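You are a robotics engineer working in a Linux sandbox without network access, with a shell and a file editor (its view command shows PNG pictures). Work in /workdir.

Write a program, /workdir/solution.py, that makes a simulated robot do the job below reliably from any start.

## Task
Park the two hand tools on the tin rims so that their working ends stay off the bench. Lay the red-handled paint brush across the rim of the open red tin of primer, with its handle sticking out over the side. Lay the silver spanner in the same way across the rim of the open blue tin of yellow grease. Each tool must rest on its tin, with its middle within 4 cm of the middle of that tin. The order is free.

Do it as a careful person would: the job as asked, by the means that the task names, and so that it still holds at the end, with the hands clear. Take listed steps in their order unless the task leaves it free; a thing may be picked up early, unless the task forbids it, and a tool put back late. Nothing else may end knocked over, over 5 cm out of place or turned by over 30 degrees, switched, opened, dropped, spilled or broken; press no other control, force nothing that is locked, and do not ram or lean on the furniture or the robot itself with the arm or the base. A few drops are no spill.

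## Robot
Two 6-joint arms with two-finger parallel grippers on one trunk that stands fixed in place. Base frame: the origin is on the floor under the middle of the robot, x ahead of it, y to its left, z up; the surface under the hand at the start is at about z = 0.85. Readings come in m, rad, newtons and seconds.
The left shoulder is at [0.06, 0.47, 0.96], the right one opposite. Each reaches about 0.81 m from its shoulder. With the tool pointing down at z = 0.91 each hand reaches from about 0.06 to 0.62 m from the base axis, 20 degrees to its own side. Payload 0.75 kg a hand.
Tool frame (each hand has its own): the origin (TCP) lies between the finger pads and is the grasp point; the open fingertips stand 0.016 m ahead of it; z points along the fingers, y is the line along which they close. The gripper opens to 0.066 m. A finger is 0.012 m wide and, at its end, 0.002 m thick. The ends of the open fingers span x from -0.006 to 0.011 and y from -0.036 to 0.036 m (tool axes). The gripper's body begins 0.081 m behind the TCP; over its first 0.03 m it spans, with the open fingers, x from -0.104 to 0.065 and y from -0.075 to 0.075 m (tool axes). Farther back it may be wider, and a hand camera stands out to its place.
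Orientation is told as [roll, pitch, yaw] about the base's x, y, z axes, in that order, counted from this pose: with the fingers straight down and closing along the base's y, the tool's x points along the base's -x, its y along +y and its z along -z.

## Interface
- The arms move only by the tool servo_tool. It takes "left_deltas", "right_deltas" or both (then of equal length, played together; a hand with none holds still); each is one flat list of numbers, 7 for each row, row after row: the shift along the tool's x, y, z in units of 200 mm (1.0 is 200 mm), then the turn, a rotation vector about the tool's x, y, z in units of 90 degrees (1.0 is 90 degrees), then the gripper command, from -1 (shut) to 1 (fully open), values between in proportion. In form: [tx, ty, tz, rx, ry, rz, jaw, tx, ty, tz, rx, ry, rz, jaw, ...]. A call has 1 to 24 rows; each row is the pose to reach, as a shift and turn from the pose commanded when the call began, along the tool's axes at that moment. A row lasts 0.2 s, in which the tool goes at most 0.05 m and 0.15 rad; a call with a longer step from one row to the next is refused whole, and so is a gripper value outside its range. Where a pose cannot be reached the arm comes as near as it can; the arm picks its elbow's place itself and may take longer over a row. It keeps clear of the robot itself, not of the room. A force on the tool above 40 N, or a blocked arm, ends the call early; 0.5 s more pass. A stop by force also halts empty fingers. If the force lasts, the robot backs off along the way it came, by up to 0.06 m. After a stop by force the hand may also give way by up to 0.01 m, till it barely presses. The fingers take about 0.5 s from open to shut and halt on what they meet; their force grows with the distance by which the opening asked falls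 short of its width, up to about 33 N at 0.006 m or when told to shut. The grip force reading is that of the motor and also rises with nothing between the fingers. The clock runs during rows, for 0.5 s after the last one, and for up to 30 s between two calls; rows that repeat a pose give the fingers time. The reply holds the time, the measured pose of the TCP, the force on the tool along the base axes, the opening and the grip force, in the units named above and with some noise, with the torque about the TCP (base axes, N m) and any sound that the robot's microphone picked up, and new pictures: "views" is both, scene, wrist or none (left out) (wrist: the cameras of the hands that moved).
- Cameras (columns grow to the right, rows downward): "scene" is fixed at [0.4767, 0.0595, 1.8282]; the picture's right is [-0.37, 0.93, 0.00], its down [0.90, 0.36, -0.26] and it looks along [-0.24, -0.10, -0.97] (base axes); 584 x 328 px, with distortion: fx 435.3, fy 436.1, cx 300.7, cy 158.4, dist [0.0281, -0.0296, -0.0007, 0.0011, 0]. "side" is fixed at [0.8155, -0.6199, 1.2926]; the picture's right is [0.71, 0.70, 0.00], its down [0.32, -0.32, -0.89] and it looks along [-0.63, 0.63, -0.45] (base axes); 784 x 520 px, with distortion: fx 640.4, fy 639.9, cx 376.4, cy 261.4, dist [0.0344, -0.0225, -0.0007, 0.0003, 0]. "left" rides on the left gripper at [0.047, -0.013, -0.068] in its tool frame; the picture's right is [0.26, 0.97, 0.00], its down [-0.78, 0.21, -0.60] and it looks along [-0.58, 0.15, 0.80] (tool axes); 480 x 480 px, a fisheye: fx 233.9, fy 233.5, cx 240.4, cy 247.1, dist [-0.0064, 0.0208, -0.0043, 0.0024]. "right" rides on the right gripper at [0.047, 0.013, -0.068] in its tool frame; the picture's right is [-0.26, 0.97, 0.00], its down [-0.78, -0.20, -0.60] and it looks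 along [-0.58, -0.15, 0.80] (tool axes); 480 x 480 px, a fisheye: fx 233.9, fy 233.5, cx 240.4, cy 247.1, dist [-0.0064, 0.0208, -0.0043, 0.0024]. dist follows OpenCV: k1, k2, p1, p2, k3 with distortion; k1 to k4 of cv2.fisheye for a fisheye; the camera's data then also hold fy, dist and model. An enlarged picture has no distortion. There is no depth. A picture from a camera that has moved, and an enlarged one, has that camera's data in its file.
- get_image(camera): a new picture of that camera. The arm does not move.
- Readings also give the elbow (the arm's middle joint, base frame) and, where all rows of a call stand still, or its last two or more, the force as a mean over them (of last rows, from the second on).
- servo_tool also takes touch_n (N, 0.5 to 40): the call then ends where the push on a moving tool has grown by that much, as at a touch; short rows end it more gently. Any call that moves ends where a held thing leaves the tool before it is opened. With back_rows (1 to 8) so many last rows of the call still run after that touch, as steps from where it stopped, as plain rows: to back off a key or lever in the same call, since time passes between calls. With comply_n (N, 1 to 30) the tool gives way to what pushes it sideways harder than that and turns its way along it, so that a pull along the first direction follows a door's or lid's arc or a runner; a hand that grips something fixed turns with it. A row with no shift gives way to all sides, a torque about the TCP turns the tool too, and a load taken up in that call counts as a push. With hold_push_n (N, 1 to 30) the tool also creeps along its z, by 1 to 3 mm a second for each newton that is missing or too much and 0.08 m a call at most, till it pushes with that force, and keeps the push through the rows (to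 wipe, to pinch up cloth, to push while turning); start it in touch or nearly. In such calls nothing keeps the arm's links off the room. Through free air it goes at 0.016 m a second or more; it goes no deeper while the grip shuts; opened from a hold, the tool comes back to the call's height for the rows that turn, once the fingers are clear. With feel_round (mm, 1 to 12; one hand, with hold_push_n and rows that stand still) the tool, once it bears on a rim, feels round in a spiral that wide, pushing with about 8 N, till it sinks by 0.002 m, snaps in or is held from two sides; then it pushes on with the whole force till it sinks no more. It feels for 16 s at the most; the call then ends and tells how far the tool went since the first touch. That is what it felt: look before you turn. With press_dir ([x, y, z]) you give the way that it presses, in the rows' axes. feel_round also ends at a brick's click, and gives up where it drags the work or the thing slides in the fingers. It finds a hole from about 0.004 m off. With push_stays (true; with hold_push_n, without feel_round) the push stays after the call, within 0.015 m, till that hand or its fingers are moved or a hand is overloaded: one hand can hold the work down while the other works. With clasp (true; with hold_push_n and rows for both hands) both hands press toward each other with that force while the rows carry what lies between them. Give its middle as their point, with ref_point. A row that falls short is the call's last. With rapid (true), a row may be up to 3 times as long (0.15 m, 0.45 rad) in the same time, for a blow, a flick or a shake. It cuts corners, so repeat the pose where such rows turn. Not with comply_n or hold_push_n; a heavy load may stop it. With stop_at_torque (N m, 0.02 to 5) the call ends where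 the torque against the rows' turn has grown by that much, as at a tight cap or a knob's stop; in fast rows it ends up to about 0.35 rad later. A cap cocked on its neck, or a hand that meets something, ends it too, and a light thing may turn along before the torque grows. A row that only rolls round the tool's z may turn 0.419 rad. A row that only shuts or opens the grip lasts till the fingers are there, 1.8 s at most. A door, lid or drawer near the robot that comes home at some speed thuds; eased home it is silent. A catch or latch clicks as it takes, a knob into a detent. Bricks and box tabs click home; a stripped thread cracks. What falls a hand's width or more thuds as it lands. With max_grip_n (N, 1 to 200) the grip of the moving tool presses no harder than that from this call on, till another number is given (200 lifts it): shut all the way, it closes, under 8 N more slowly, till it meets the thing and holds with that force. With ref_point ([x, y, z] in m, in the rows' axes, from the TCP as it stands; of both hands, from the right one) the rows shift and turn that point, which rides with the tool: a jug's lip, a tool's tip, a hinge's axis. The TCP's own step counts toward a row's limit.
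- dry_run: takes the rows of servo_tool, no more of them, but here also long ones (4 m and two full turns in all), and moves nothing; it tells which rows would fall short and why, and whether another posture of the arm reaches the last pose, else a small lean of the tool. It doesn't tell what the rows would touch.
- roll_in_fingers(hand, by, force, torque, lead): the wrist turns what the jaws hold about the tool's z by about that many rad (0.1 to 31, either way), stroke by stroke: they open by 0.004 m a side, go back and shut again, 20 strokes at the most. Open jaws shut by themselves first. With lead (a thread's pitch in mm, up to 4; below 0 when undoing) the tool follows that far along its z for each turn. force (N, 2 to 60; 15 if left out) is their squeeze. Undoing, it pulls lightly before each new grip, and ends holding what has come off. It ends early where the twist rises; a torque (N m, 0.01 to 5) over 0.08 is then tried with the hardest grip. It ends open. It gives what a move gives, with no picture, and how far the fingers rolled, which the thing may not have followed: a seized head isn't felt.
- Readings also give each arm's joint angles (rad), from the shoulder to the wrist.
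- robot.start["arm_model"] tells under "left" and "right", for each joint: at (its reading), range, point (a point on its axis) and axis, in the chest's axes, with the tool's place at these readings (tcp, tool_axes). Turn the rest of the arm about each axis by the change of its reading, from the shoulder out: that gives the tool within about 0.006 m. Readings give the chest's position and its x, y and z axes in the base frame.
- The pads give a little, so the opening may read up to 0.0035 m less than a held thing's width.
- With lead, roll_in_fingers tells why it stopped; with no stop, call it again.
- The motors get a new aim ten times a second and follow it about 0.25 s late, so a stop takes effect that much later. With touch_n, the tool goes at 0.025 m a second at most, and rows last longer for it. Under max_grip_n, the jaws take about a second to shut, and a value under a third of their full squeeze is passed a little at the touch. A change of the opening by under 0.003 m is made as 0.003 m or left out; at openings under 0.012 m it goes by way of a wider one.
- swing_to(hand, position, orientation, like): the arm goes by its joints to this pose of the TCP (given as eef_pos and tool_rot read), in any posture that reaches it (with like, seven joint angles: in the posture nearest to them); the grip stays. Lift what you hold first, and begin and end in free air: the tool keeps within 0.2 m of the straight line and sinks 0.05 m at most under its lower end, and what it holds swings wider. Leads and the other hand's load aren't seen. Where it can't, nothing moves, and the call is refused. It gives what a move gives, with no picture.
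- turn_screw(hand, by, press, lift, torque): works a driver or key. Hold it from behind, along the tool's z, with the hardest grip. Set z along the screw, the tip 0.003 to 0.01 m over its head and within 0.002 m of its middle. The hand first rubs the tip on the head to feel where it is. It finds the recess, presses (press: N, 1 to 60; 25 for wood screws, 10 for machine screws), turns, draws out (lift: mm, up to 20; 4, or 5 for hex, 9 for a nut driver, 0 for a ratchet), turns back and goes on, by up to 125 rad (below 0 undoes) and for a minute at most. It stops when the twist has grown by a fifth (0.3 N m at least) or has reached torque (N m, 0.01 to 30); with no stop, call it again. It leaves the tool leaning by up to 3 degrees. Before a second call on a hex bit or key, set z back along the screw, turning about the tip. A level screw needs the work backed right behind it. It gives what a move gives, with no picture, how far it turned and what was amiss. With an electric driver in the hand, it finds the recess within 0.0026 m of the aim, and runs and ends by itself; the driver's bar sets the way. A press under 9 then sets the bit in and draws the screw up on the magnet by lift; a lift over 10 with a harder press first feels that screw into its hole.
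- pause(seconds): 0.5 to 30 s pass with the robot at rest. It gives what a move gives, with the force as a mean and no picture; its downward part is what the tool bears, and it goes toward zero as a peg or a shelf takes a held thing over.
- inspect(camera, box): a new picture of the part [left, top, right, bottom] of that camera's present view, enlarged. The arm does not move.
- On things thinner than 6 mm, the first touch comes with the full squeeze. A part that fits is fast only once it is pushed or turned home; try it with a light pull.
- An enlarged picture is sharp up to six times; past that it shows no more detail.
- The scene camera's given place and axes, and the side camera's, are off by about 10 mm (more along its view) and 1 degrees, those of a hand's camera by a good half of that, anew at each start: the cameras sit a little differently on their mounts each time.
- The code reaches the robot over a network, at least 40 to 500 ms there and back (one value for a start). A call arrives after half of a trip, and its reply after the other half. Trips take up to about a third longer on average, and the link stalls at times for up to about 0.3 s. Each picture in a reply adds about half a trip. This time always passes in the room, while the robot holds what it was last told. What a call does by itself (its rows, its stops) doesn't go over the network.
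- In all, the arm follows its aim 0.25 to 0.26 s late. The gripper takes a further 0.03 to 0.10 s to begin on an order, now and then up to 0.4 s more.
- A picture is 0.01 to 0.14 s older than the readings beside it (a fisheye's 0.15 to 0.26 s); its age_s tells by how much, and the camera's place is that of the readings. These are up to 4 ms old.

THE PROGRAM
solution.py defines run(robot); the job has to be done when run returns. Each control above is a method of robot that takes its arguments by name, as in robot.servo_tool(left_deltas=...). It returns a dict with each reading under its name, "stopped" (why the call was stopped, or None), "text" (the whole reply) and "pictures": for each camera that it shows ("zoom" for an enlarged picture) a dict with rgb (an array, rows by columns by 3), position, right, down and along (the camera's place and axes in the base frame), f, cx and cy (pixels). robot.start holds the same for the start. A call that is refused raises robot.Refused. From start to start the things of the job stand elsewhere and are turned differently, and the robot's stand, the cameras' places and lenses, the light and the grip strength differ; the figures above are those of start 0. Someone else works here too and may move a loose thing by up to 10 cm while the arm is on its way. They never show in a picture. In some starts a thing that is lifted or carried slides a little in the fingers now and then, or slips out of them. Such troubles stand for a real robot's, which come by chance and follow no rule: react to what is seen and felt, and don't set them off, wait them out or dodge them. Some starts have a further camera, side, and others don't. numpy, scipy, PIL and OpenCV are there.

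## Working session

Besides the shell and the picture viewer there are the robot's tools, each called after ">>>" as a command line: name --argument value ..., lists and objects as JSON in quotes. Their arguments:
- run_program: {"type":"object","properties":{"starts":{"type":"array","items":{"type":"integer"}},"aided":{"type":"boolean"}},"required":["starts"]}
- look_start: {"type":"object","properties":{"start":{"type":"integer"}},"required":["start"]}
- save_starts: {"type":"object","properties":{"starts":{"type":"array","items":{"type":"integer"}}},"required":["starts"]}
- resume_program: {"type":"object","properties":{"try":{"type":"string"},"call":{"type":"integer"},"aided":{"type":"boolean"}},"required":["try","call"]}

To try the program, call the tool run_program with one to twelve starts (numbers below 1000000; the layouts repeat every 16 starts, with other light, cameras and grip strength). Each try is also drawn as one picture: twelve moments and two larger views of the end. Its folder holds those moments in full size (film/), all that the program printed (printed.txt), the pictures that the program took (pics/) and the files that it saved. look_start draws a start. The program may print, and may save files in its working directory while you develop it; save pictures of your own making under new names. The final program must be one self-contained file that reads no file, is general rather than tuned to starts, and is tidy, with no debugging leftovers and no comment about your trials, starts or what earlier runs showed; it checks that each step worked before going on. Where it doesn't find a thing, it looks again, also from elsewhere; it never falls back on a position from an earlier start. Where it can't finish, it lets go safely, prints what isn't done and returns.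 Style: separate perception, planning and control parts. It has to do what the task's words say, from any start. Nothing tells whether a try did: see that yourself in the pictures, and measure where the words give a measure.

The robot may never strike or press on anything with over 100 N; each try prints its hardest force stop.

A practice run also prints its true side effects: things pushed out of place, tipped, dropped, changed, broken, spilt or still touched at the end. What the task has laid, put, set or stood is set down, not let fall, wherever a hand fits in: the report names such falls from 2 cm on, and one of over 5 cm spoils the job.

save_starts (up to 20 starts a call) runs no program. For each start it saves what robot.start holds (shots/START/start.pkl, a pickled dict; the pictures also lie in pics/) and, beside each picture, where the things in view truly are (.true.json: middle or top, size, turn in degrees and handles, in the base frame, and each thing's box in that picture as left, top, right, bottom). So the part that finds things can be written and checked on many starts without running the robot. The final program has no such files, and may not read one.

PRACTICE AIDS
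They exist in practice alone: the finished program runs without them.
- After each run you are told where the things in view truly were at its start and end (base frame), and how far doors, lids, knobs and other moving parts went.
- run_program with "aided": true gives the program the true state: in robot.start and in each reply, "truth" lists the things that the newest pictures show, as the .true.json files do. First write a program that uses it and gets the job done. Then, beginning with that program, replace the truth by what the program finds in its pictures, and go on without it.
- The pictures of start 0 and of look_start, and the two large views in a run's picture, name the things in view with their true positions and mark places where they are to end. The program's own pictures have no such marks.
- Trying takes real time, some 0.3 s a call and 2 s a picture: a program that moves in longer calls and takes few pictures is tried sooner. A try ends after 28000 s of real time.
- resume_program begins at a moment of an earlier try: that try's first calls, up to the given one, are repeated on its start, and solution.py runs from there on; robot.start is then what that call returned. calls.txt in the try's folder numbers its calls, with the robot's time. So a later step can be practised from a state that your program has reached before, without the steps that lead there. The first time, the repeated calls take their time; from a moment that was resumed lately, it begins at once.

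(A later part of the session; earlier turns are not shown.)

>>> run_program --starts '[316,317,318,319,320,321,322,323,324,325,326,327]' --aided false

```text
start 316: the program ran to its end; ended at 169 s after 122 calls; force stops 0; side effects: none; picture: runs/014_start316/film.png
truly, at the start (base frame, m): paint brush middle [0.272, 0.078, 0.858], turned 91.0 degrees; open primer tin middle [0.322, 0.266, 0.87], turned -81.0 degrees; seventeen millimetre spanner middle [0.281, -0.213, 0.854], turned -89.0 degrees; open grease tin middle [0.392, -0.068, 0.87], turned 14.0 degrees; bare stop plate middle [0.525, 0.123, 0.854], turned -88.0 degrees; sanding block middle [0.345, 0.403, 0.865], turned -98.0 degrees; bronze slide plate middle [0.525, -0.137, 0.854], turned -92.0 degrees; spatter shield middle [0.485, -0.32, 0.851], turned -87.0 degrees; oversprayed earth plate middle [0.525, 0.403, 0.852], turned -94.0 degrees
truly, at the end (base frame, m): paint brush middle [0.318, 0.271, 0.898], turned 111.0 degrees; open primer tin middle [0.322, 0.266, 0.87], turned -81.0 degrees; seventeen millimetre spanner middle [0.391, -0.067, 0.892], turned -91.0 degrees; open grease tin middle [0.392, -0.068, 0.87], turned 14.0 degrees; sanding block middle [0.345, 0.403, 0.865], turned -98.0 degrees; job card middle [0.425, -0.58, 0.851], turned -86.0 degrees; spatter shield middle [0.485, -0.32, 0.851], turned -87.0 degrees; oversprayed earth plate middle [0.525, 0.403, 0.852], turned -94.0 degrees; wire brush middle [0.345, 0.72, 0.87], turned -86.0 degrees; rusty foot plate middle [0.525, 0.663, 0.854], turned -87.0 degrees; job card middle [0.425, -0.75, 0.851], turned -93.0 degrees; bronze slide plate middle [0.525, -0.137, 0.854], turned -92.0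 degrees
truly, parts that move: screws drawer slides from 0 (shut) to 464 (open) mm: 0 at the start, 0 to 0 on the way, 0 at the end; anti-spatter spray trigger turns from 0 (shut) to 20 (open) degrees: -0 at the start, -0 to -0 on the way, -0 at the end
#122 The paint brush rests across the primer tin.
#122 The spanner rests across the grease tin.

start 317: the program ran to its end; ended at 160 s after 128 calls; force stops 0; side effects: none; picture: runs/014_start317/film.png
truly, at the start (base frame, m): paint brush middle [0.335, 0.15, 0.858], turned 158.0 degrees; open primer tin middle [0.37, 0.294, 0.87], turned -90.0 degrees; seventeen millimetre spanner middle [0.375, -0.29, 0.854], turned 79.0 degrees; open grease tin middle [0.319, 0.001, 0.87], turned 157.0 degrees; bronze slide plate middle [0.525, -0.111, 0.854], turned -92.0 degrees; bare stop plate middle [0.525, 0.149, 0.854], turned -88.0 degrees; spatter shield middle [0.485, -0.32, 0.851], turned -87.0 degrees; sanding block middle [0.345, 0.429, 0.865], turned -98.0 degrees; oversprayed earth plate middle [0.525, 0.429, 0.852], turned -94.0 degrees; grease pad middle [0.74, -0.08, 0.866]
truly, at the end (base frame, m): paint brush middle [0.363, 0.293, 0.898], turned -176.0 degrees; open primer tin middle [0.37, 0.294, 0.87], turned -90.0 degrees; seventeen millimetre spanner middle [0.32, 0.0, 0.892], turned 112.0 degrees; open grease tin middle [0.319, 0.001, 0.87], turned 157.0 degrees; sanding block middle [0.345, 0.429, 0.865], turned -98.0 degrees; job card middle [0.425, -0.58, 0.851], turned -86.0 degrees; spatter shield middle [0.485, -0.32, 0.851], turned -87.0 degrees; oversprayed earth plate middle [0.525, 0.429, 0.852], turned -94.0 degrees; wire brush middle [0.345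, 0.72, 0.87], turned -86.0 degrees; rusty foot plate middle [0.525, 0.689, 0.854], turned -87.0 degrees; bare stop plate middle [0.525, 0.149, 0.854], turned -88.0 degrees; job card middle [0.425, -0.75, 0.851], turned -93.0 degrees
truly, parts that move: screws drawer slides from 0 (shut) to 464 (open) mm: 0 at the start, 0 to 0 on the way, 0 at the end; anti-spatter spray trigger turns from 0 (shut) to 20 (open) degrees: -0 at the start, -0 to -0 on the way, -0 at the end
#128 The paint brush rests across the primer tin.
#128 The spanner rests across the grease tin.

start 318: the program ran to its end; ended at 183 s after 138 calls; force stops 0; side effects: none; picture: runs/014_start318/film.png
truly, at the start (base frame, m): paint brush middle [0.33, 0.222, 0.858], turned -151.0 degrees; open primer tin middle [0.37, 0.366, 0.87], turned -90.0 degrees; seventeen millimetre spanner middle [0.331, -0.17, 0.854], turned -123.0 degrees; open grease tin middle [0.301, 0.067, 0.87], turned -171.0 degrees; bronze slide plate middle [0.525, -0.039, 0.854], turned -92.0 degrees; sanding block middle [0.345, 0.501, 0.865], turned -98.0 degrees; oversprayed earth plate middle [0.525, 0.501, 0.852], turned -94.0 degrees; bare stop plate middle [0.525, 0.221, 0.854], turned -88.0 degrees; spatter shield middle [0.485, -0.32, 0.851], turned -87.0 degrees; wire brush middle [0.345, 0.72, 0.87], turned -86.0 degrees; grease pad middle [0.74, -0.08, 0.866]; rusty foot plate middle [0.525, 0.761, 0.854], turned -87.0 degrees
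truly, at the end (base frame, m): paint brush middle [0.363, 0.359, 0.898], turned -129.0 degrees; open primer tin middle [0.37, 0.366, 0.87], turned -90.0 degrees; seventeen millimetre spanner middle [0.301, 0.069, 0.892], turned -109.0 degrees; open grease tin middle [0.301, 0.067, 0.87], turned -171.0 degrees; sanding block middle [0.345, 0.501, 0.865], turned -98.0 degrees; job card middle [0.425, -0.58, 0.851], turned -86.0 degrees; spatter shield middle [0.485, -0.32, 0.851], turned -87.0 degrees; oversprayed earth plate middle [0.525, 0.501, 0.852], turned -94.0 degrees; wire brush middle [0.345, 0.72, 0.87], turned -86.0 degrees; bare stop plate middle [0.525, 0.221, 0.854], turned -88.0 degrees; job card middle [0.425, -0.75, 0.851], turned -93.0 degrees
truly, parts that move: screws drawer slides from 0 (shut) to 464 (open) mm: 0 at the start, 0 to 0 on the way, 0 at the end
#12 Setback: the paint brush has moved.
#138 The paint brush rests across the primer tin.
#138 The spanner rests across the grease tin.

start 319: the program ran to its end; ended at 161 s after 120 calls; force stops 0; side effects: none; picture: runs/014_start319/film.png
truly, at the start (base frame, m): paint brush middle [0.353, 0.244, 0.858], turned 0.0 degrees; open primer tin middle [0.369, 0.356, 0.87], turned -90.0 degrees; seventeen millimetre spanner middle [0.317, -0.122, 0.854], turned 68.0 degrees; open grease tin middle [0.318, 0.116, 0.87], turned -92.0 degrees; bronze slide plate middle [0.525, 0.024, 0.854], turned -92.0 degrees; sanding block middle [0.345, 0.564, 0.865], turned -98.0 degrees; bare stop plate middle [0.525, 0.284, 0.854], turned -88.0 degrees; oversprayed earth plate middle [0.525, 0.564, 0.852], turned -94.0 degrees; spatter shield middle [0.485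, -0.27, 0.851], turned -87.0 degrees; wire brush middle [0.345, 0.77, 0.87], turned -86.0 degrees
truly, at the end (base frame, m): paint brush middle [0.379, 0.36, 0.898], turned 12.0 degrees; open primer tin middle [0.369, 0.356, 0.87], turned -90.0 degrees; seventeen millimetre spanner middle [0.317, 0.118, 0.892], turned 70.0 degrees; open grease tin middle [0.318, 0.116, 0.87], turned -92.0 degrees; sanding block middle [0.345, 0.564, 0.865], turned -98.0 degrees; job card middle [0.425, -0.53, 0.851], turned -86.0 degrees; spatter shield middle [0.485, -0.27, 0.851], turned -87.0 degrees; bare stop plate middle [0.525, 0.284, 0.854], turned -88.0 degrees; oversprayed earth plate middle [0.525, 0.564, 0.852], turned -94.0 degrees; job card middle [0.425, -0.7, 0.851], turned -93.0 degrees; wire brush middle [0.345, 0.77, 0.87], turned -86.0 degrees
#120 The paint brush rests across the primer tin.
#120 The spanner rests across the grease tin.

start 320: the program ran to its end; ended at 163 s after 130 calls; force stops 0; side effects: none; picture: runs/014_start320/film.png
truly, at the start (base frame, m): paint brush middle [0.403, 0.089, 0.858], turned 0.0 degrees; open primer tin middle [0.384, 0.25, 0.87], turned 62.0 degrees; seventeen millimetre spanner middle [0.389, -0.269, 0.854], turned -137.0 degrees; open grease tin middle [0.355, -0.046, 0.87], turned 121.0 degrees; bronze slide plate middle [0.575, -0.131, 0.854], turned -92.0 degrees; spatter shield middle [0.535, -0.32, 0.851], turned -87.0 degrees; bare stop plate middle [0.575, 0.129, 0.854], turned -88.0 degrees; sanding block middle [0.395, 0.409, 0.865], turned -98.0 degrees
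truly, at the end (base frame, m): paint brush middle [0.395, 0.254, 0.898], turned 13.0 degrees; open primer tin middle [0.384, 0.25, 0.87], turned 62.0 degrees; seventeen millimetre spanner middle [0.355, -0.045, 0.892], turned -110.0 degrees; open grease tin middle [0.355, -0.046, 0.87], turned 121.0 degrees; sanding block middle [0.395, 0.409, 0.865], turned -98.0 degrees; job card middle [0.475, -0.58, 0.851], turned -86.0 degrees; spatter shield middle [0.535, -0.32, 0.851], turned -87.0 degrees; wire brush middle [0.395, 0.72, 0.87], turned -86.0 degrees; oversprayed earth plate middle [0.575, 0.409, 0.852], turned -94.0 degrees
truly, parts that move: screws drawer slides from 0 (shut) to 464 (open) mm: 0 at the start, 0 to 0 on the way, 0 at the end
#130 The paint brush rests across the primer tin.
#130 The spanner rests across the grease tin.

start 321: the program ran to its end; ended at 152 s after 116 calls; force stops 0; side effects: none; picture: runs/014_start321/film.png
truly, at the start (base frame, m): paint brush middle [0.353, 0.24, 0.858], turned 0.0 degrees; open primer tin middle [0.306, 0.358, 0.87], turned 120.0 degrees; seventeen millimetre spanner middle [0.342, -0.121, 0.854], turned 176.0 degrees; open grease tin middle [0.387, 0.041, 0.87], turned 26.0 degrees; sanding block middle [0.345, 0.56, 0.865], turned -98.0 degrees; bronze slide plate middle [0.525, 0.02, 0.854], turned -92.0 degrees; bare stop plate middle [0.525, 0.28, 0.854], turned -88.0 degrees; oversprayed earth plate middle [0.525, 0.56, 0.852], turned -94.0 degrees; spatter shield middle [0.485, -0.27, 0.851], turned -87.0 degrees; wire brush middle [0.345, 0.77, 0.87], turned -86.0 degrees
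truly, at the end (base frame, m): paint brush middle [0.315, 0.361, 0.898], turned 7.0 degrees; open primer tin middle [0.306, 0.358, 0.87], turned 120.0 degrees; seventeen millimetre spanner middle [0.386, 0.043, 0.892], turned -129.0 degrees; open grease tin middle [0.387, 0.041, 0.87], turned 26.0 degrees; sanding block middle [0.345, 0.56, 0.865], turned -98.0 degrees; job card middle [0.425, -0.53, 0.851], turned -86.0 degrees; spatter shield middle [0.485, -0.27, 0.851], turned -87.0 degrees; bare stop plate middle [0.525, 0.28, 0.854], turned -88.0 degrees; oversprayed earth plate middle [0.525, 0.56, 0.852], turned -94.0 degrees; job card middle [0.425, -0.7, 0.851], turned -93.0 degrees; wire brush middle [0.345, 0.77, 0.87], turned -86.0 degrees
truly, parts that move: screws drawer slides from 0 (shut) to 464 (open) mm: 0 at the start, 0 to 0 on the way, 0 at the end
#116 The paint brush rests across the primer tin.
#116 The spanner rests across the grease tin.

start 322: the program ran to its end; ended at 144 s after 114 calls; force stops 0; side effects: none; picture: runs/014_start322/film.png
truly, at the start (base frame, m): paint brush middle [0.403, 0.057, 0.858], turned 0.0 degrees; open primer tin middle [0.423, 0.195, 0.87], turned -76.0 degrees; seventeen millimetre spanner middle [0.368, -0.278, 0.854], turned -30.0 degrees; open grease tin middle [0.384, -0.057, 0.87], turned 90.0 degrees; bare stop plate middle [0.575, 0.097, 0.854], turned -88.0 degrees; sanding block middle [0.395, 0.377, 0.865], turned -98.0 degrees; bronze slide plate middle [0.575, -0.163, 0.854], turned -92.0 degrees; spatter shield middle [0.535, -0.37, 0.851], turned -87.0 degrees; oversprayed earth plate middle [0.575, 0.377, 0.852], turned -94.0 degrees
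truly, at the end (base frame, m): paint brush middle [0.436, 0.193, 0.898], turned 5.0 degrees; open primer tin middle [0.423, 0.195, 0.87], turned -76.0 degrees; seventeen millimetre spanner middle [0.375, -0.056, 0.892], turned -8.0 degrees; open grease tin middle [0.384, -0.057, 0.87], turned 90.0 degrees; sanding block middle [0.395, 0.377, 0.865], turned -98.0 degrees; spatter shield middle [0.535, -0.37, 0.851], turned -87.0 degrees; job card middle [0.475, -0.63, 0.851], turned -86.0 degrees; oversprayed earth plate middle [0.575, 0.377, 0.852], turned -94.0 degrees; rusty foot plate middle [0.575, 0.637, 0.854], turned -87.0 degrees
truly, parts that move: screws drawer slides from 0 (shut) to 464 (open) mm: 0 at the start, 0 to 0 on the way, 0 at the end
#114 The paint brush rests across the primer tin.
#114 The spanner rests across the grease tin.

start 323: the program ran to its end; ended at 190 s after 152 calls; force stops 0; side effects: none; picture: runs/014_start323/film.png
truly, at the start (base frame, m): paint brush middle [0.325, 0.101, 0.858], turned -33.0 degrees; open primer tin middle [0.323, 0.273, 0.87], turned 90.0 degrees; seventeen millimetre spanner middle [0.32, -0.392, 0.854], turned 112.0 degrees; open grease tin middle [0.316, -0.168, 0.87], turned 18.0 degrees; spatter shield middle [0.485, -0.32, 0.851], turned -87.0 degrees; bronze slide plate middle [0.525, -0.127, 0.854], turned -92.0 degrees; bare stop plate middle [0.525, 0.133, 0.854], turned -88.0 degrees; sanding block middle [0.345, 0.413, 0.865], turned -98.0 degrees; oversprayed earth plate middle [0.525, 0.413, 0.852], turned -94.0 degrees; job card middle [0.425, -0.58, 0.851], turned -86.0 degrees; anti-spatter spray trigger middle [0.785, -0.284, 1.075], turned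 to -0.0 degrees (shut 0.0, open 20.0); grease pad middle [0.74, -0.08, 0.866]; anti-spatter spray middle [0.785, -0.32, 0.985], turned -90.0 degrees
truly, at the end (base frame, m): paint brush middle [0.335, 0.277, 0.898], turned -16.0 degrees; open primer tin middle [0.323, 0.273, 0.87], turned 90.0 degrees; seventeen millimetre spanner middle [0.317, -0.165, 0.892], turned 154.0 degrees; open grease tin middle [0.316, -0.168, 0.87], turned 18.0 degrees; sanding block middle [0.345, 0.413, 0.865], turned -98.0 degrees; job card middle [0.425, -0.58, 0.851], turned -86.0 degrees; spatter shield middle [0.485, -0.32, 0.851], turned -87.0 degrees; oversprayed earth plate middle [0.525, 0.413, 0.852], turned -94.0 degrees; rusty foot plate middle [0.525, 0.673, 0.854], turned -87.0 degrees; job card middle [0.425, -0.75, 0.851], turned -93.0 degrees; bare stop plate middle [0.525, 0.133, 0.854], turned -88.0 degrees; bronze slide plate middle [0.525, -0.127, 0.854], turned -92.0 degrees
truly, parts that move: anti-spatter spray trigger turns from 0 (shut) to 20 (open) degrees: -0 at the start, -0 to -0 on the way, -0 at the end; screws drawer slides from 0 (shut) to 464 (open) mm: 0 at the start, 0 to 0 on the way, 0 at the end; bolts drawer slides from 0 (shut) to 464 (open) mm: 0 at the start, 0 to 0 on the way, 0 at the end
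#84 Setback: the spanner slipped out of the fingers.
#152 The paint brush rests across the primer tin.
#152 The spanner rests across the grease tin.

start 324: the program ran to its end; ended at 173 s after 112 calls; force stops 0; side effects: none; picture: runs/014_start324/film.png
truly, at the start (base frame, m): paint brush middle [0.303, 0.176, 0.858], turned 0.0 degrees; open primer tin middle [0.259, 0.344, 0.87], turned -99.0 degrees; seventeen millimetre spanner middle [0.268, -0.208, 0.854], turned -121.0 degrees; open grease tin middle [0.252, 0.013, 0.87], turned 27.0 degrees; bare stop plate middle [0.475, 0.216, 0.854], turned -88.0 degrees; bronze slide plate middle [0.475, -0.044, 0.854], turned -92.0 degrees; oversprayed earth plate middle [0.475, 0.496, 0.852], turned -94.0 degrees; sanding block middle [0.295, 0.496, 0.865], turned -98.0 degrees; spatter shield middle [0.435, -0.32, 0.851], turned -87.0 degrees; wire brush middle [0.295, 0.72, 0.87], turned -86.0 degrees; grease pad middle [0.69, -0.08, 0.866]
truly, at the end (base frame, m): paint brush middle [0.27, 0.352, 0.898], turned 9.0 degrees; open primer tin middle [0.259, 0.344, 0.87], turned -99.0 degrees; seventeen millimetre spanner middle [0.251, 0.015, 0.892], turned -111.0 degrees; open grease tin middle [0.252, 0.013, 0.87], turned 27.0 degrees; sanding block middle [0.295, 0.496, 0.865], turned -98.0 degrees; spatter shield middle [0.435, -0.32, 0.851], turned -87.0 degrees; job card middle [0.375, -0.58, 0.851], turned -86.0 degrees; oversprayed earth plate middle [0.475, 0.496, 0.852], turned -94.0 degrees; wire brush middle [0.295, 0.72, 0.87], turned -86.0 degrees; bare stop plate middle [0.475, 0.216, 0.854], turned -88.0 degrees; job card middle [0.375, -0.75, 0.851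], turned -93.0 degrees
truly, parts that move: screws drawer slides from 0 (shut) to 464 (open) mm: 0 at the start, 0 to 0 on the way, 0 at the end
#112 The paint brush rests across the primer tin.
#112 The spanner rests across the grease tin.

start 325: the program ran to its end; ended at 230 s after 170 calls; force stops 0; side effects: none; picture: runs/014_start325/film.png
truly, at the start (base frame, m): paint brush middle [0.353, 0.091, 0.858], turned 0.0 degrees; open primer tin middle [0.374, 0.211, 0.87], turned 157.0 degrees; seventeen millimetre spanner middle [0.336, -0.353, 0.854], turned -80.0 degrees; open grease tin middle [0.311, -0.06, 0.87], turned -66.0 degrees; bare stop plate middle [0.525, 0.131, 0.854], turned -88.0 degrees; bronze slide plate middle [0.525, -0.129, 0.854], turned -92.0 degrees; sanding block middle [0.345, 0.411, 0.865], turned -98.0 degrees; spatter shield middle [0.485, -0.32, 0.851], turned -87.0 degrees; oversprayed earth plate middle [0.525, 0.411, 0.852], turned -94.0 degrees
truly, at the end (base frame, m): paint brush middle [0.385, 0.215, 0.898], turned 9.0 degrees; open primer tin middle [0.374, 0.211, 0.87], turned 157.0 degrees; seventeen millimetre spanner middle [0.305, -0.057, 0.892], turned -147.0 degrees; open grease tin middle [0.311, -0.059, 0.87], turned -66.0 degrees; sanding block middle [0.345, 0.411, 0.865], turned -98.0 degrees; job card middle [0.425, -0.58, 0.851], turned -86.0 degrees; spatter shield middle [0.485, -0.32, 0.851], turned -87.0 degrees; oversprayed earth plate middle [0.525, 0.411, 0.852], turned -94.0 degrees; rusty foot plate middle [0.525, 0.671, 0.854], turned -87.0 degrees; job card middle [0.425, -0.75, 0.851], turned -93.0 degrees
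truly, parts that move: screws drawer slides from 0 (shut) to 464 (open) mm: 0 at the start, 0 to 0 on the way, 0 at the end; anti-spatter spray trigger turns from 0 (shut) to 20 (open) degrees: -0 at the start, -0 to -0 on the way, -0 at the end; bolts drawer slides from 0 (shut) to 464 (open) mm: 0 at the start, 0 to 0 on the way, 0 at the end
#70 Setback: the spanner has moved.
#103 Setback: the spanner slipped out of the fingers.
#170 The paint brush rests across the primer tin.
#170 The spanner rests across the grease tin.

start 326: the program ran to its end; ended at 187 s after 122 calls; force stops 0; side effects: none; picture: runs/014_start326/film.png
truly, at the start (base frame, m): paint brush middle [0.387, 0.045, 0.858], turned -175.0 degrees; open primer tin middle [0.371, 0.199, 0.87], turned -125.0 degrees; seventeen millimetre spanner middle [0.393, -0.465, 0.854], turned -89.0 degrees; open grease tin middle [0.362, -0.117, 0.87], turned 46.0 degrees; bare stop plate middle [0.575, 0.073, 0.854], turned -88.0 degrees; spatter shield middle [0.535, -0.37, 0.851], turned -87.0 degrees; bronze slide plate middle [0.575, -0.187, 0.854], turned -92.0 degrees; sanding block middle [0.395, 0.353, 0.865], turned -98.0 degrees; job card middle [0.475, -0.63, 0.851], turned -86.0 degrees; oversprayed earth plate middle [0.575, 0.353, 0.852], turned -94.0 degrees
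truly, at the end (base frame, m): paint brush middle [0.362, 0.198, 0.898], turned -165.0 degrees; open primer tin middle [0.371, 0.199, 0.87], turned -125.0 degrees; seventeen millimetre spanner middle [0.359, -0.117, 0.892], turned -42.0 degrees; open grease tin middle [0.362, -0.117, 0.87], turned 46.0 degrees; sanding block middle [0.395, 0.353, 0.865], turned -98.0 degrees; wire brush middle [0.395, 0.67, 0.87], turned -86.0 degrees; spatter shield middle [0.535, -0.37, 0.851], turned -87.0 degrees; job card middle [0.475, -0.63, 0.851], turned -86.0 degrees; oversprayed earth plate middle [0.575, 0.353, 0.852], turned -94.0 degrees; rusty foot plate middle [0.575, 0.613, 0.854], turned -87.0 degrees; bronze slide plate middle [0.575, -0.187, 0.854], turned -92.0 degrees
truly, parts that move: screws drawer slides from 0 (shut) to 464 (open) mm: 0 at the start, 0 to 0 on the way, 0 at the end; bolts drawer slides from 0 (shut) to 464 (open) mm: 0 at the start, 0 to 0 on the way, 0 at the end
#122 The paint brush rests across the primer tin.
#122 The spanner rests across the grease tin.

start 327: the program ran to its end; ended at 145 s after 112 calls; force stops 0; side effects: none; picture: runs/014_start327/film.png
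truly, at the start (base frame, m): paint brush middle [0.339, 0.189, 0.858], turned 2.0 degrees; open primer tin middle [0.309, 0.302, 0.87], turned -170.0 degrees; seventeen millimetre spanner middle [0.427, -0.219, 0.854], turned 1.0 degrees; open grease tin middle [0.295, 0.051, 0.87], turned 3.0 degrees; bronze slide plate middle [0.56, -0.08, 0.854], turned -92.0 degrees; bare stop plate middle [0.56, 0.18, 0.854], turned -88.0 degrees; sanding block middle [0.38, 0.46, 0.865], turned -98.0 degrees; spatter shield middle [0.485, -0.32, 0.851], turned -87.0 degrees; oversprayed earth plate middle [0.56, 0.46, 0.852], turned -94.0 degrees; grease pad middle [0.74, -0.08, 0.866]
truly, at the end (base frame, m): paint brush middle [0.318, 0.302, 0.898], turned 7.0 degrees; open primer tin middle [0.309, 0.302, 0.87], turned -170.0 degrees; seventeen millimetre spanner middle [0.295, 0.049, 0.892], turned 28.0 degrees; open grease tin middle [0.295, 0.051, 0.87], turned 3.0 degrees; sanding block middle [0.38, 0.46, 0.865], turned -98.0 degrees; job card middle [0.425, -0.58, 0.851], turned -86.0 degrees; spatter shield middle [0.485, -0.32, 0.851], turned -87.0 degrees; wire brush middle [0.345, 0.72, 0.87], turned -86.0 degrees; oversprayed earth plate middle [0.56, 0.46, 0.852], turned -94.0 degrees; job card middle [0.425, -0.75, 0.851], turned -93.0 degrees; bare stop plate middle [0.56, 0.18, 0.854], turned -88.0 degrees
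truly, parts that move: anti-spatter spray trigger turns from 0 (shut) to 20 (open) degrees: -0 at the start, -0 to -0 on the way, -0 at the end; screws drawer slides from 0 (shut) to 464 (open) mm: 0 at the start, 0 to 0 on the way, 0 at the end; bolts drawer slides from 0 (shut) to 464 (open) mm: 0 at the start, 0 to 0 on the way, 0 at the end
#112 The paint brush rests across the primer tin.
#112 The spanner rests across the grease tin.
```

View /workdir/runs/014_start325/film.png

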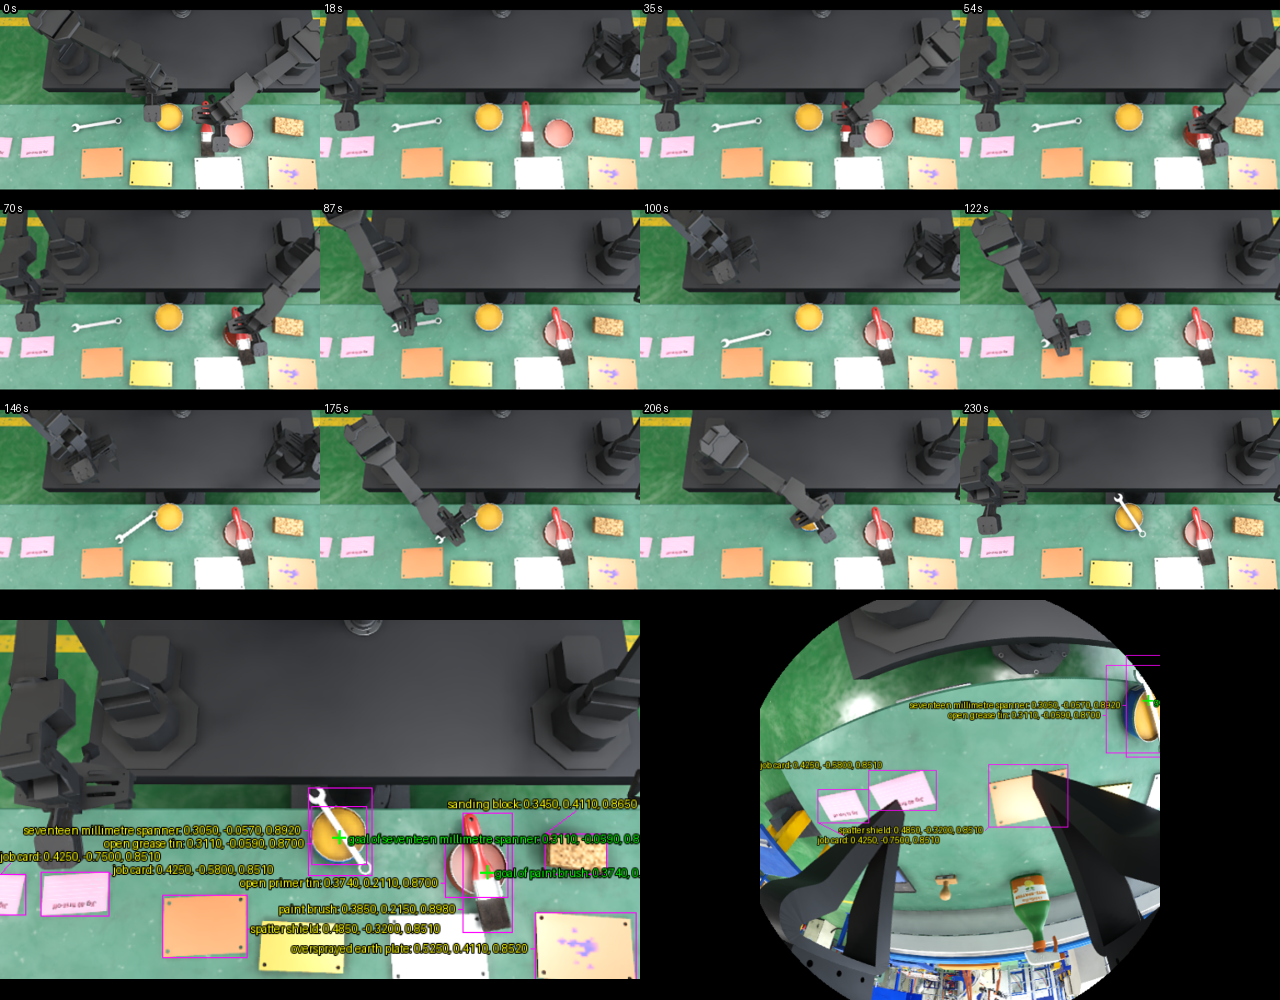

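```bash
cd /workdir && ls runs/014_start325 runs/014_start325/film; cut -c1-190 runs/014_start325/dbg.txt | sed -n 95,215p
```

```text
runs/014_start325:
calls.txt
dbg.txt
film
film.png
log.pkl
pics
printed.txt
solution.py

runs/014_start325/film:
00_0s.png
01_18s.png
02_35s.png
03_54s.png
04_70s.png
05_87s.png
06_100s.png
07_122s.png
08_146s.png
09_175s.png
10_206s.png
11_230s.png
   055_left fol t brush: p [384 218 900] h10 sl1.0 s0.90 v0.49 tip@[-30.9   0.3  -0.3] rel-1 
-- -> True
-- release
 #56 t70 l n3 cmd [354.7 214.2 903.2] [11  0  1] lag [-0.9 -0.3  2.8] F [-8  6 -1] w45.8 g0  
 #57 t72 l n6 cmd [354.7 214.2 976.2] [11  0  1] lag [ -2.4   1.4 -10.9] F [ 0 -1 -9] w45.8 g0  
 #58 t73 l n2 cmd [354.7 214.2 989.9] [11  0  1] lag [ -1.8   1.  -11.8] F [ -1   1 -10] w45.8 g0  
 #59 t74 l n3 cmd [354.7 214.2 989.9] [11  0  1] lag [ -1.6   1.1 -10.4] F [ 3 -2 -7] w65.8 g0  
-- check
 #60 t75 r n2 cmd [ 300. -420. 1120.] [0 0 0] lag [-2.6 -1.1 -0.3] F [-1 -1  0] w66.1 g0  
 #61 t77 l n8 cmd [ 377.3  215.2 1059.9] [-39 -15   0] lag [ -2.    1.1 -11.8] F [ 0 -2 -8] w65.8 g0  
   062_left fol mer tin: p [377 217 887] h-11 sl0.3 s0.96 v0.68 tip@[  1.8   3.2 145.6] 
   062_left loc t brush: p [385 222 900] h11 sl-0.6 s0.93 v0.70 1.8s
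-- -> True
-- check
-- -> False
-- line_up
    plan_grasp right x3 open35 flip180 pitch0 roll0 0.1s
 #63 t82 l n8 cmd [ 300.  420. 1120.] [0 0 0] lag [ 1.8  0.9 -2.7] F [10 -3  3] w65.8 g0  
 #64 t85 r n14 cmd [ 328.4 -336.5  966. ] [97  0  0] lag [-0.1  0.6  3.8] F [2 1 7] w66.1 g0  
    calibrate_mount [ 3.  -0.8  4.7] 0.6s
   065_right fol spanner: p [ 334 -344  853] h-83 sl-2.4 s0.99 v1.00 tip@[-13.3  -5.1 104.6] rel1 
    plan_grasp right x3 open35 flip180 pitch0 roll0 0.0s
-- reach_down
 #66 t87 r n3 cmd [ 328.4 -336.5  966. ] [97  0  0] lag [-0.2  0.8  2.2] F [-6 -3  0] w35.0 g0  
 #67 t88 r n2 cmd [ 334.4 -346.   934.7] [97  0  0] lag [0.3 2.3 4.6] F [1 2 7] w35.0 g0  
   068_right fol spanner: p [ 334 -346  853] h-84 sl-2.6 s0.98 v1.00 tip@[-5.1  0.6 74.1] rel2 
 #69 t90 r n3 cmd [ 334.3 -350.5  900.3] [96  0  0] lag [1.2 2.3 4.1] F [2 1 7] w35.0 g0  
   070_right fol spanner: p [ 380 -315  855] h-79 sl-2.2 s0.98 v0.83 tip@[ 22.7 -49.3  39.1] rel1 
>>> Setback: the spanner has moved.
 #71 t92 r n6 cmd [ 334.3 -350.5  974.5] [96  0  0] lag [-2.8 -0.2 -7.8] F [ 0  0 -9] w35.0 g0  
 #72 t93 r n2 cmd [ 334.3 -350.5  986.8] [96  0  0] lag [-2.4 -0.1 -8.4] F [ 1  0 -9] w35.0 g0  
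 #73 t95 r n3 cmd [ 334.3 -350.5  986.8] [96  0  0] lag [-2.2  0.2 -7.7] F [ 2  2 -7] w66.1 g0  
-- survey
 #74 t97 l n7 cmd [ 240.  240. 1190.] [-17 -23 -17] lag [-1.9  4.2 -3.1] F [ -2   5 -10] w65.8 g0  
 #75 t100 r n13 cmd [ 240. -240. 1190.] [ 17 -23  17] lag [ 0.  -0.9 -6.3] F [ 2 -1 -7] w66.1 g0  
   076_left loc mer tin: p [381 226 882] h-3 sl-1.4 s0.73 v1.00 
   076_left loc ase tin: p [329 -50 874] h-8 sl-0.5 s1.00 v1.00 
   076_left loc t brush: p [382 232 904] h12 sl0.0 s0.86 v0.65 2.5s
   076_left loc spanner: none 
   076_left loc mer tin: p [381 226 882] h2 sl-0.6 s0.99 v0.66 
   076_left loc ase tin: p [329 -50 874] h-8 sl-0.5 s1.00 v1.00 
   077_right loc mer tin: none 
   077_right loc ase tin: p [312 -46 899] h-2 sl-1.3 s1.00 v1.00 
   077_right loc t brush: none 1.8s
   077_right loc spanner: p [ 382 -296  848] h-80 sl-0.2 s0.99 v1.00 
   077_right loc mer tin: none 
   077_right loc ase tin: p [312 -46 899] h-2 sl-1.3 s1.00 v1.00 
-- check
-- -> False
-- line_up
    plan_grasp right x3 open35 flip180 pitch0 roll0 0.1s
 #78 t110 l n7 cmd [ 300.  420. 1120.] [0 0 0] lag [-2.1  2.1  4.4] F [ 0 -1  4] w65.8 g0  
 #79 t113 r n13 cmd [ 382.1 -298.4  966. ] [100   0   0] lag [-0.4  1.3  5.5] F [2 2 6] w66.1 g0  
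   080_right fol spanner: p [ 389 -303  854] h-79 sl-2.1 s0.99 v1.00 tip@[-10.6  -4.9 105.5] rel1 
    plan_grasp right x3 open35 flip180 pitch0 roll0 0.0s
-- reach_down
 #81 t114 r n3 cmd [ 382.1 -298.4  966. ] [100   0   0] lag [0.2 0.6 4. ] F [2 2 6] w35.0 g0  
 #82 t116 r n2 cmd [ 389.1 -304.8  935.7] [101   0   0] lag [0.  1.3 4.7] F [2 2 6] w35.0 g0  
   083_right fol spanner: p [ 389 -303  854] h-79 sl-2.5 s0.98 v1.00 tip@[-2.6  1.1 75.1] rel2 
 #84 t117 r n3 cmd [ 388.8 -307.   900.5] [101   0   0] lag [1.6 2.6 5.2] F [2 2 7] w35.0 g0  
   085_right fol spanner: p [ 389 -305  854] h-80 sl-2.5 s0.98 v1.00 tip@[-1.1  2.6 40.2] rel2 
 #86 t118 r n2 cmd [ 387.  -309.5  887.1] [100   0   0] lag [1.8 2.8 5. ] F [2 2 6] w35.0 g0  
   087_right fol spanner: p [ 389 -305  854] h-80 sl-2.5 s0.98 v0.98 tip@[ 0.7  0.4 26.4] rel2 
 #88 t120 r n3 cmd [ 387.2 -310.4  872.6] [100   0   0] lag [1.5 3.1 5.8] F [3 1 6] w35.0 g0  
-- feel_down
 #89 t121 r n2 cmd [ 387.2 -310.4  870.6] [100   0   0] lag [2.  3.2 5. ] F [2 1 6] w35.0 g0  
 #90 t122 r n2 cmd [ 387.2 -310.4  868.6] [100   0   0] lag [1.5 3.  5.8] F [3 0 7] w35.0 g0  
 #91 t123 r n2 cmd [ 387.2 -310.4  866.6] [100   0   0] lag [2.1 3.2 4.9] F [2 0 7] w35.0 g0  
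 #92 t124 r n2 cmd [ 387.2 -310.4  864.6] [100   0   0] lag [2.  3.1 5. ] F [4 0 7] w35.0 g0  
 #93 t125 r n2 cmd [ 387.2 -310.4  862.6] [100   0   0] lag [1.6 2.9 4.8] F [2 0 6] w35.0 g0  
 #94 t126 r n2 cmd [ 387.2 -310.4  860.6] [100   0   0] lag [1.4 2.8 6. ] F [ 2  1 10] w34.7 g0  
 #95 t127 r n2 cmd [ 387.2 -310.4  858.6] [100   0   0] lag [1.8 2.8 7.8] F [ 3  1 16] w34.3 g0  
 #96 t128 r n2 cmd [ 387.2 -310.4  865.4] [100   0   0] lag [1.1 2.7 1.3] F [-2  0  1] w35.3 g0  
   097_right fol spanner: p [ 389 -306  854] h-80 sl-2.9 s0.99 v0.90 tip@[ 1.7 -0.3  1.4] rel2 
-- take
 #98 t129 r n3 cmd [ 387.2 -310.4  865.4] [100   0   0] lag [0.1 2.3 1.3] F [-3 -1  0] w13.3 g32  
   099_right fol spanner: p [ 387 -307  854] h-79 sl-2.7 s0.98 v0.65 tip@[1.6 0.6 1.1] rel2 
-- bring_over_tin
 #100 t132 r n7 cmd [ 387.2 -310.4  941.1] [100   0   0] lag [ -4.2   0.  -11.7] F [ -1   0 -11] w13.3 g31  
 #101 t133 r n2 cmd [ 387.2 -310.4  954.5] [100   0   0] lag [ -3.5   0.3 -12.1] F [  0   0 -11] w13.3 g31  
   102_right fol spanner: p [ 383 -309  930] h-80 sl-2.2 s0.98 v0.65 tip@[1.7 0.6 1. ] rel2 
 #103 t136 r n15 cmd [312.3 -46.  939. ] [130   0  -1] lag [ 26.9 -94.7   6.9] F [6 6 3] w0.0 g22 stopped in row 10 (right hand): the held thing left the tool; the commanded pose is now the 
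>>> Setback: the spanner slipped out of the fingers.
 #104 t137 r n4 cmd [ 339.2 -140.7  979. ] [120   0  -1] lag [ -1.1  -1.6 -12.7] F [-1 -1 -9] w0.0 g22  
 #105 t138 r n2 cmd [ 339.2 -140.7  991.7] [120   0  -1] lag [ -1.3  -1.5 -12.2] F [-1 -2 -9] w0.0 g22  
 #106 t140 r n3 cmd [ 339.2 -140.7  991.7] [120   0  -1] lag [-1.5 -1.  -9.1] F [ 1  1 -6] w65.8 g0  
-- survey
 #107 t142 l n7 cmd [ 240.  240. 1190.] [-17 -23 -17] lag [-3.7  4.7 -1.5] F [ 0  2 -9] w65.8 g0  
 #108 t146 r n16 cmd [ 240. -240. 1190.] [ 17 -23  17] lag [ 0.3 -1.1 -1.3] F [6 5 5] w65.8 g0  
   109_left loc mer tin: p [380 226 883] h3 sl-1.7 s0.72 v1.00 
   109_left loc ase tin: p [329 -49 874] h1 sl-0.2 s1.00 v1.00 
   109_left loc t brush: p [382 232 905] h12 sl-0.3 s0.86 v0.65 2.7s
   109_left loc spanner: none 
   109_left loc mer tin: p [380 226 884] h2 sl-1.0 s0.99 v0.65 
   109_left loc ase tin: p [329 -49 874] h1 sl-0.2 s1.00 v1.00 
   110_right loc mer tin: none 
   110_right loc ase tin: p [311 -45 899] h13 sl-0.9 s0.94 v1.00 
   110_right loc t brush: none 1.9s
   110_right loc spanner: p [ 344 -176  882] h-57 sl-16.1 s0.97 v1.00 
   110_right loc mer tin: none 
   110_right loc ase tin: p [311 -45 899] h-1 sl-1.4 s1.00 v0.90 
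-- check
-- -> False
-- line_up
    plan_grasp right x3 open35 flip180 pitch-12 roll0 0.1s
 #111 t157 l n7 cmd [ 300.  420. 1120.] [0 0 0] lag [-3.4  2.3  5.5] F [ 1 -1  5] w65.8 g0  
 #112 t161 r n16 cmd [ 346.1 -179.2  993.3] [123 -12   0] lag [-2.3 -2.8  2.6] F [-12 -10  -4] w65.8 g0  
   113_right fol ase tin: p [314 -49 893] h-2 sl-0.6 s0.96 v0.84 tip@[  32.5 -126.4   91.4] 
   113_right fol spanner: p [ 346 -181  876] h-59 sl-14.5 s0.97 v1.00 tip@[-29.5   4.5 104. ] rel2 
    plan_grasp right x3 open35 flip180 pitch-12 roll0 0.1s
-- reach_down
 #114 t163 r n3 cmd [ 346.1 -179.2  993.3] [123 -12   0] lag [-1.1 -1.5  2.6] F [-4 -3  1] w34.7 g0  
 #115 t164 r n3 cmd [ 348.2 -184.3  957.3] [121 -12   0] lag [-0.1  0.7  6.4] F [2 2 6] w34.7 g0  
   116_right fol ase tin: p [314 -47 892] h-5 sl-0.5 s0.98 v0.56 tip@[  44.3 -128.6   60.8] 
   116_right fol spanner: p [ 346 -181  876] h-59 sl-14.5 s0.95 v1.00 tip@[-18.1   6.7  73.5] rel2 
 #117 t165 r n3 cmd [ 348.8 -186.1  920.5] [121 -12   0] lag [0.3 0.8 6.8] F [3 2 7] w34.7 g0  
   118_right fol ase tin: p [315 -49 894] h-7 sl-0.4 s0.97 v0.56 tip@[  47.8 -128.4   21.2] 
   118_right fol spanner: p [ 347 -182  876] h-59 sl-14.2 s0.92 v0.97 tip@[-8.1  4.5 38.2] rel2 
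 #119 t166 r n2 cmd [ 349.1 -187.4  907.6] [121 -12   0] lag [-0.7  0.8  7.3] F [2 2 6] w34.7 g0  
   120_right fol ase tin: p [318 -53 895] h-5 sl-0.5 s0.85 v0.54 tip@[  41.4 -127.6    6.4] 
   120_right fol spanner: p [ 347 -183  876] h-59 sl-14.3 s0.94 v0.96 tip@[-4.9  2.4 26.3] rel2 
```

```bash
cd /workdir && ls runs/012_start1/pics | tail -12; grep -n "Setback\|true" runs/012_start1/dbg.txt | tail -30 | cut -c1-200; cat dev/t_slip.py
```

```text
342_left.json
342_left.png
343_right.json
343_right.png
346_left.json
346_left.png
350_left.json
350_left.png
351_right.json
351_right.png
354_left.json
354_left.png
596:   298_left loc mer tin: p [290 343 881] h-6 sl-1.8 s0.72 v1.00 | true [306 358 870] y120 t0 
597:   298_left loc ase tin: p [378  28 892] h-1 sl-2.1 s1.00 v1.00 | true [387  42 870] y25 t0 
598:   298_left loc t brush: p [293 344 901] h18 sl-3.8 s0.98 v0.68 | true [315 361 898] y17 t0 2.8s
599:   298_left loc spanner: none | true [377 -20 865] y-177 t90 
600:   298_left loc mer tin: p [290 343 881] h0 sl-1.4 s1.00 v0.67 | true [306 358 870] y120 t0 
601:   298_left loc ase tin: p [378  28 892] h-1 sl-2.1 s1.00 v1.00 | true [387  42 870] y25 t0 
602:   299_right loc mer tin: none | true [306 358 870] y120 t0 
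603:   299_right loc ase tin: p [382  48 882] h-3 sl-1.2 s1.00 v1.00 | true [387  42 870] y25 t0 
604:   299_right loc t brush: none | true [315 361 898] y17 t0 2.1s
605:   299_right loc spanner: p [380   1 842] h2 sl-1.5 s0.70 v1.00 | true [377 -20 865] y-177 t90 
606:   299_right loc mer tin: none | true [306 358 870] y120 t0 
607:   299_right loc ase tin: p [382  48 882] h-3 sl-1.2 s1.00 v1.00 | true [387  42 870] y25 t0 
611:   302_left fol ase tin: p [379  34 889] h-1 sl-2.0 s1.00 v0.85 tip@[ -5.  -10.5 165. ] | true [387  42 870] y25 t0 
612:   302_left loc spanner: none | true [377 -20 865] y-177 t90 
613:>>> Setback: the spanner is not seen at the grease tin.
617:   305_left loc mer tin: p [290 343 881] h-6 sl-2.0 s0.72 v1.00 | true [306 358 870] y120 t0 
618:   305_left loc ase tin: p [378  28 892] h1 sl-1.9 s1.00 v1.00 | true [387  42 870] y25 t0 
619:   305_left loc t brush: p [294 345 898] h18 sl-2.7 s0.98 v0.67 | true [315 361 898] y17 t0 3.0s
620:   305_left loc spanner: none | true [377 -20 865] y-177 t90 
621:   305_left loc mer tin: p [290 343 881] h-1 sl-1.5 s0.99 v0.68 | true [306 358 870] y120 t0 
622:   305_left loc ase tin: p [378  28 892] h1 sl-1.9 s1.00 v1.00 | true [387  42 870] y25 t0 
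623:   306_right loc mer tin: none | true [306 358 870] y120 t0 
624:   306_right loc ase tin: p [381  47 883] h0 sl-1.5 s1.00 v1.00 | true [387  42 870] y25 t0 
625:   306_right loc t brush: none | true [315 361 898] y17 t0 2.2s
626:   306_right loc spanner: p [361 -11 861] h179 sl-2.1 s0.69 v1.00 | true [377 -20 865] y-177 t90 
627:   306_right loc mer tin: none | true [306 358 870] y120 t0 
628:   306_right loc ase tin: p [381  47 883] h0 sl-1.5 s1.00 v1.00 | true [387  42 870] y25 t0 
632:   309_left fol ase tin: p [379  34 889] h-0 sl-1.9 s0.98 v0.81 tip@[ -5.8  -9.1 161.5] | true [387  42 870] y25 t0 
633:   309_left loc spanner: none | true [377 -20 865] y-177 t90 
634:>>> Setback: the spanner is not seen at the grease tin.
import glob,pickle,numpy as np,re
out=[]
for d in sorted(glob.glob('/workdir/runs/0*')):
    try: log,F=pickle.load(open(d+'/log.pkl','rb'))
    except Exception: continue
    g=None;T={}
    for i,(n,name,kw,r) in enumerate(log):
        for t in r.get('truth') or []: T[t['name']]=t
        if name!='servo_tool': continue
        side='left' if 'left_deltas' in kw else 'right';jaw=kw[side+'_deltas'][6];p=np.array(r[side+'_eef_pos'])
        if jaw>-.99: g=None
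        elif r[side+'_width']>.007 and g is None: g=(r['time'],p,r[side+'_width'])
        elif g is not None and r[side+'_width']<.007:
            nm='paint brush' if g[2]>.017 else 'seventeen millimetre spanner';before=T.get(nm)
            after=next((t for _,_,_,r2 in log[i+1:] for t in r2.get('truth') or [] if t['name']==nm),None)
            out.append('%s %s dt%.0f dz%.0f dxy%.0f tilt%s'%(d[-11:].replace('_start',':').strip('/s'),nm[:1],r['time']-g[0],1000*(p-g[1])[2],1000*np.hypot(*(p-g[1])[:2]),after and after.get('tilt')));g=None
print(len(out));print(' | '.join(out))
```

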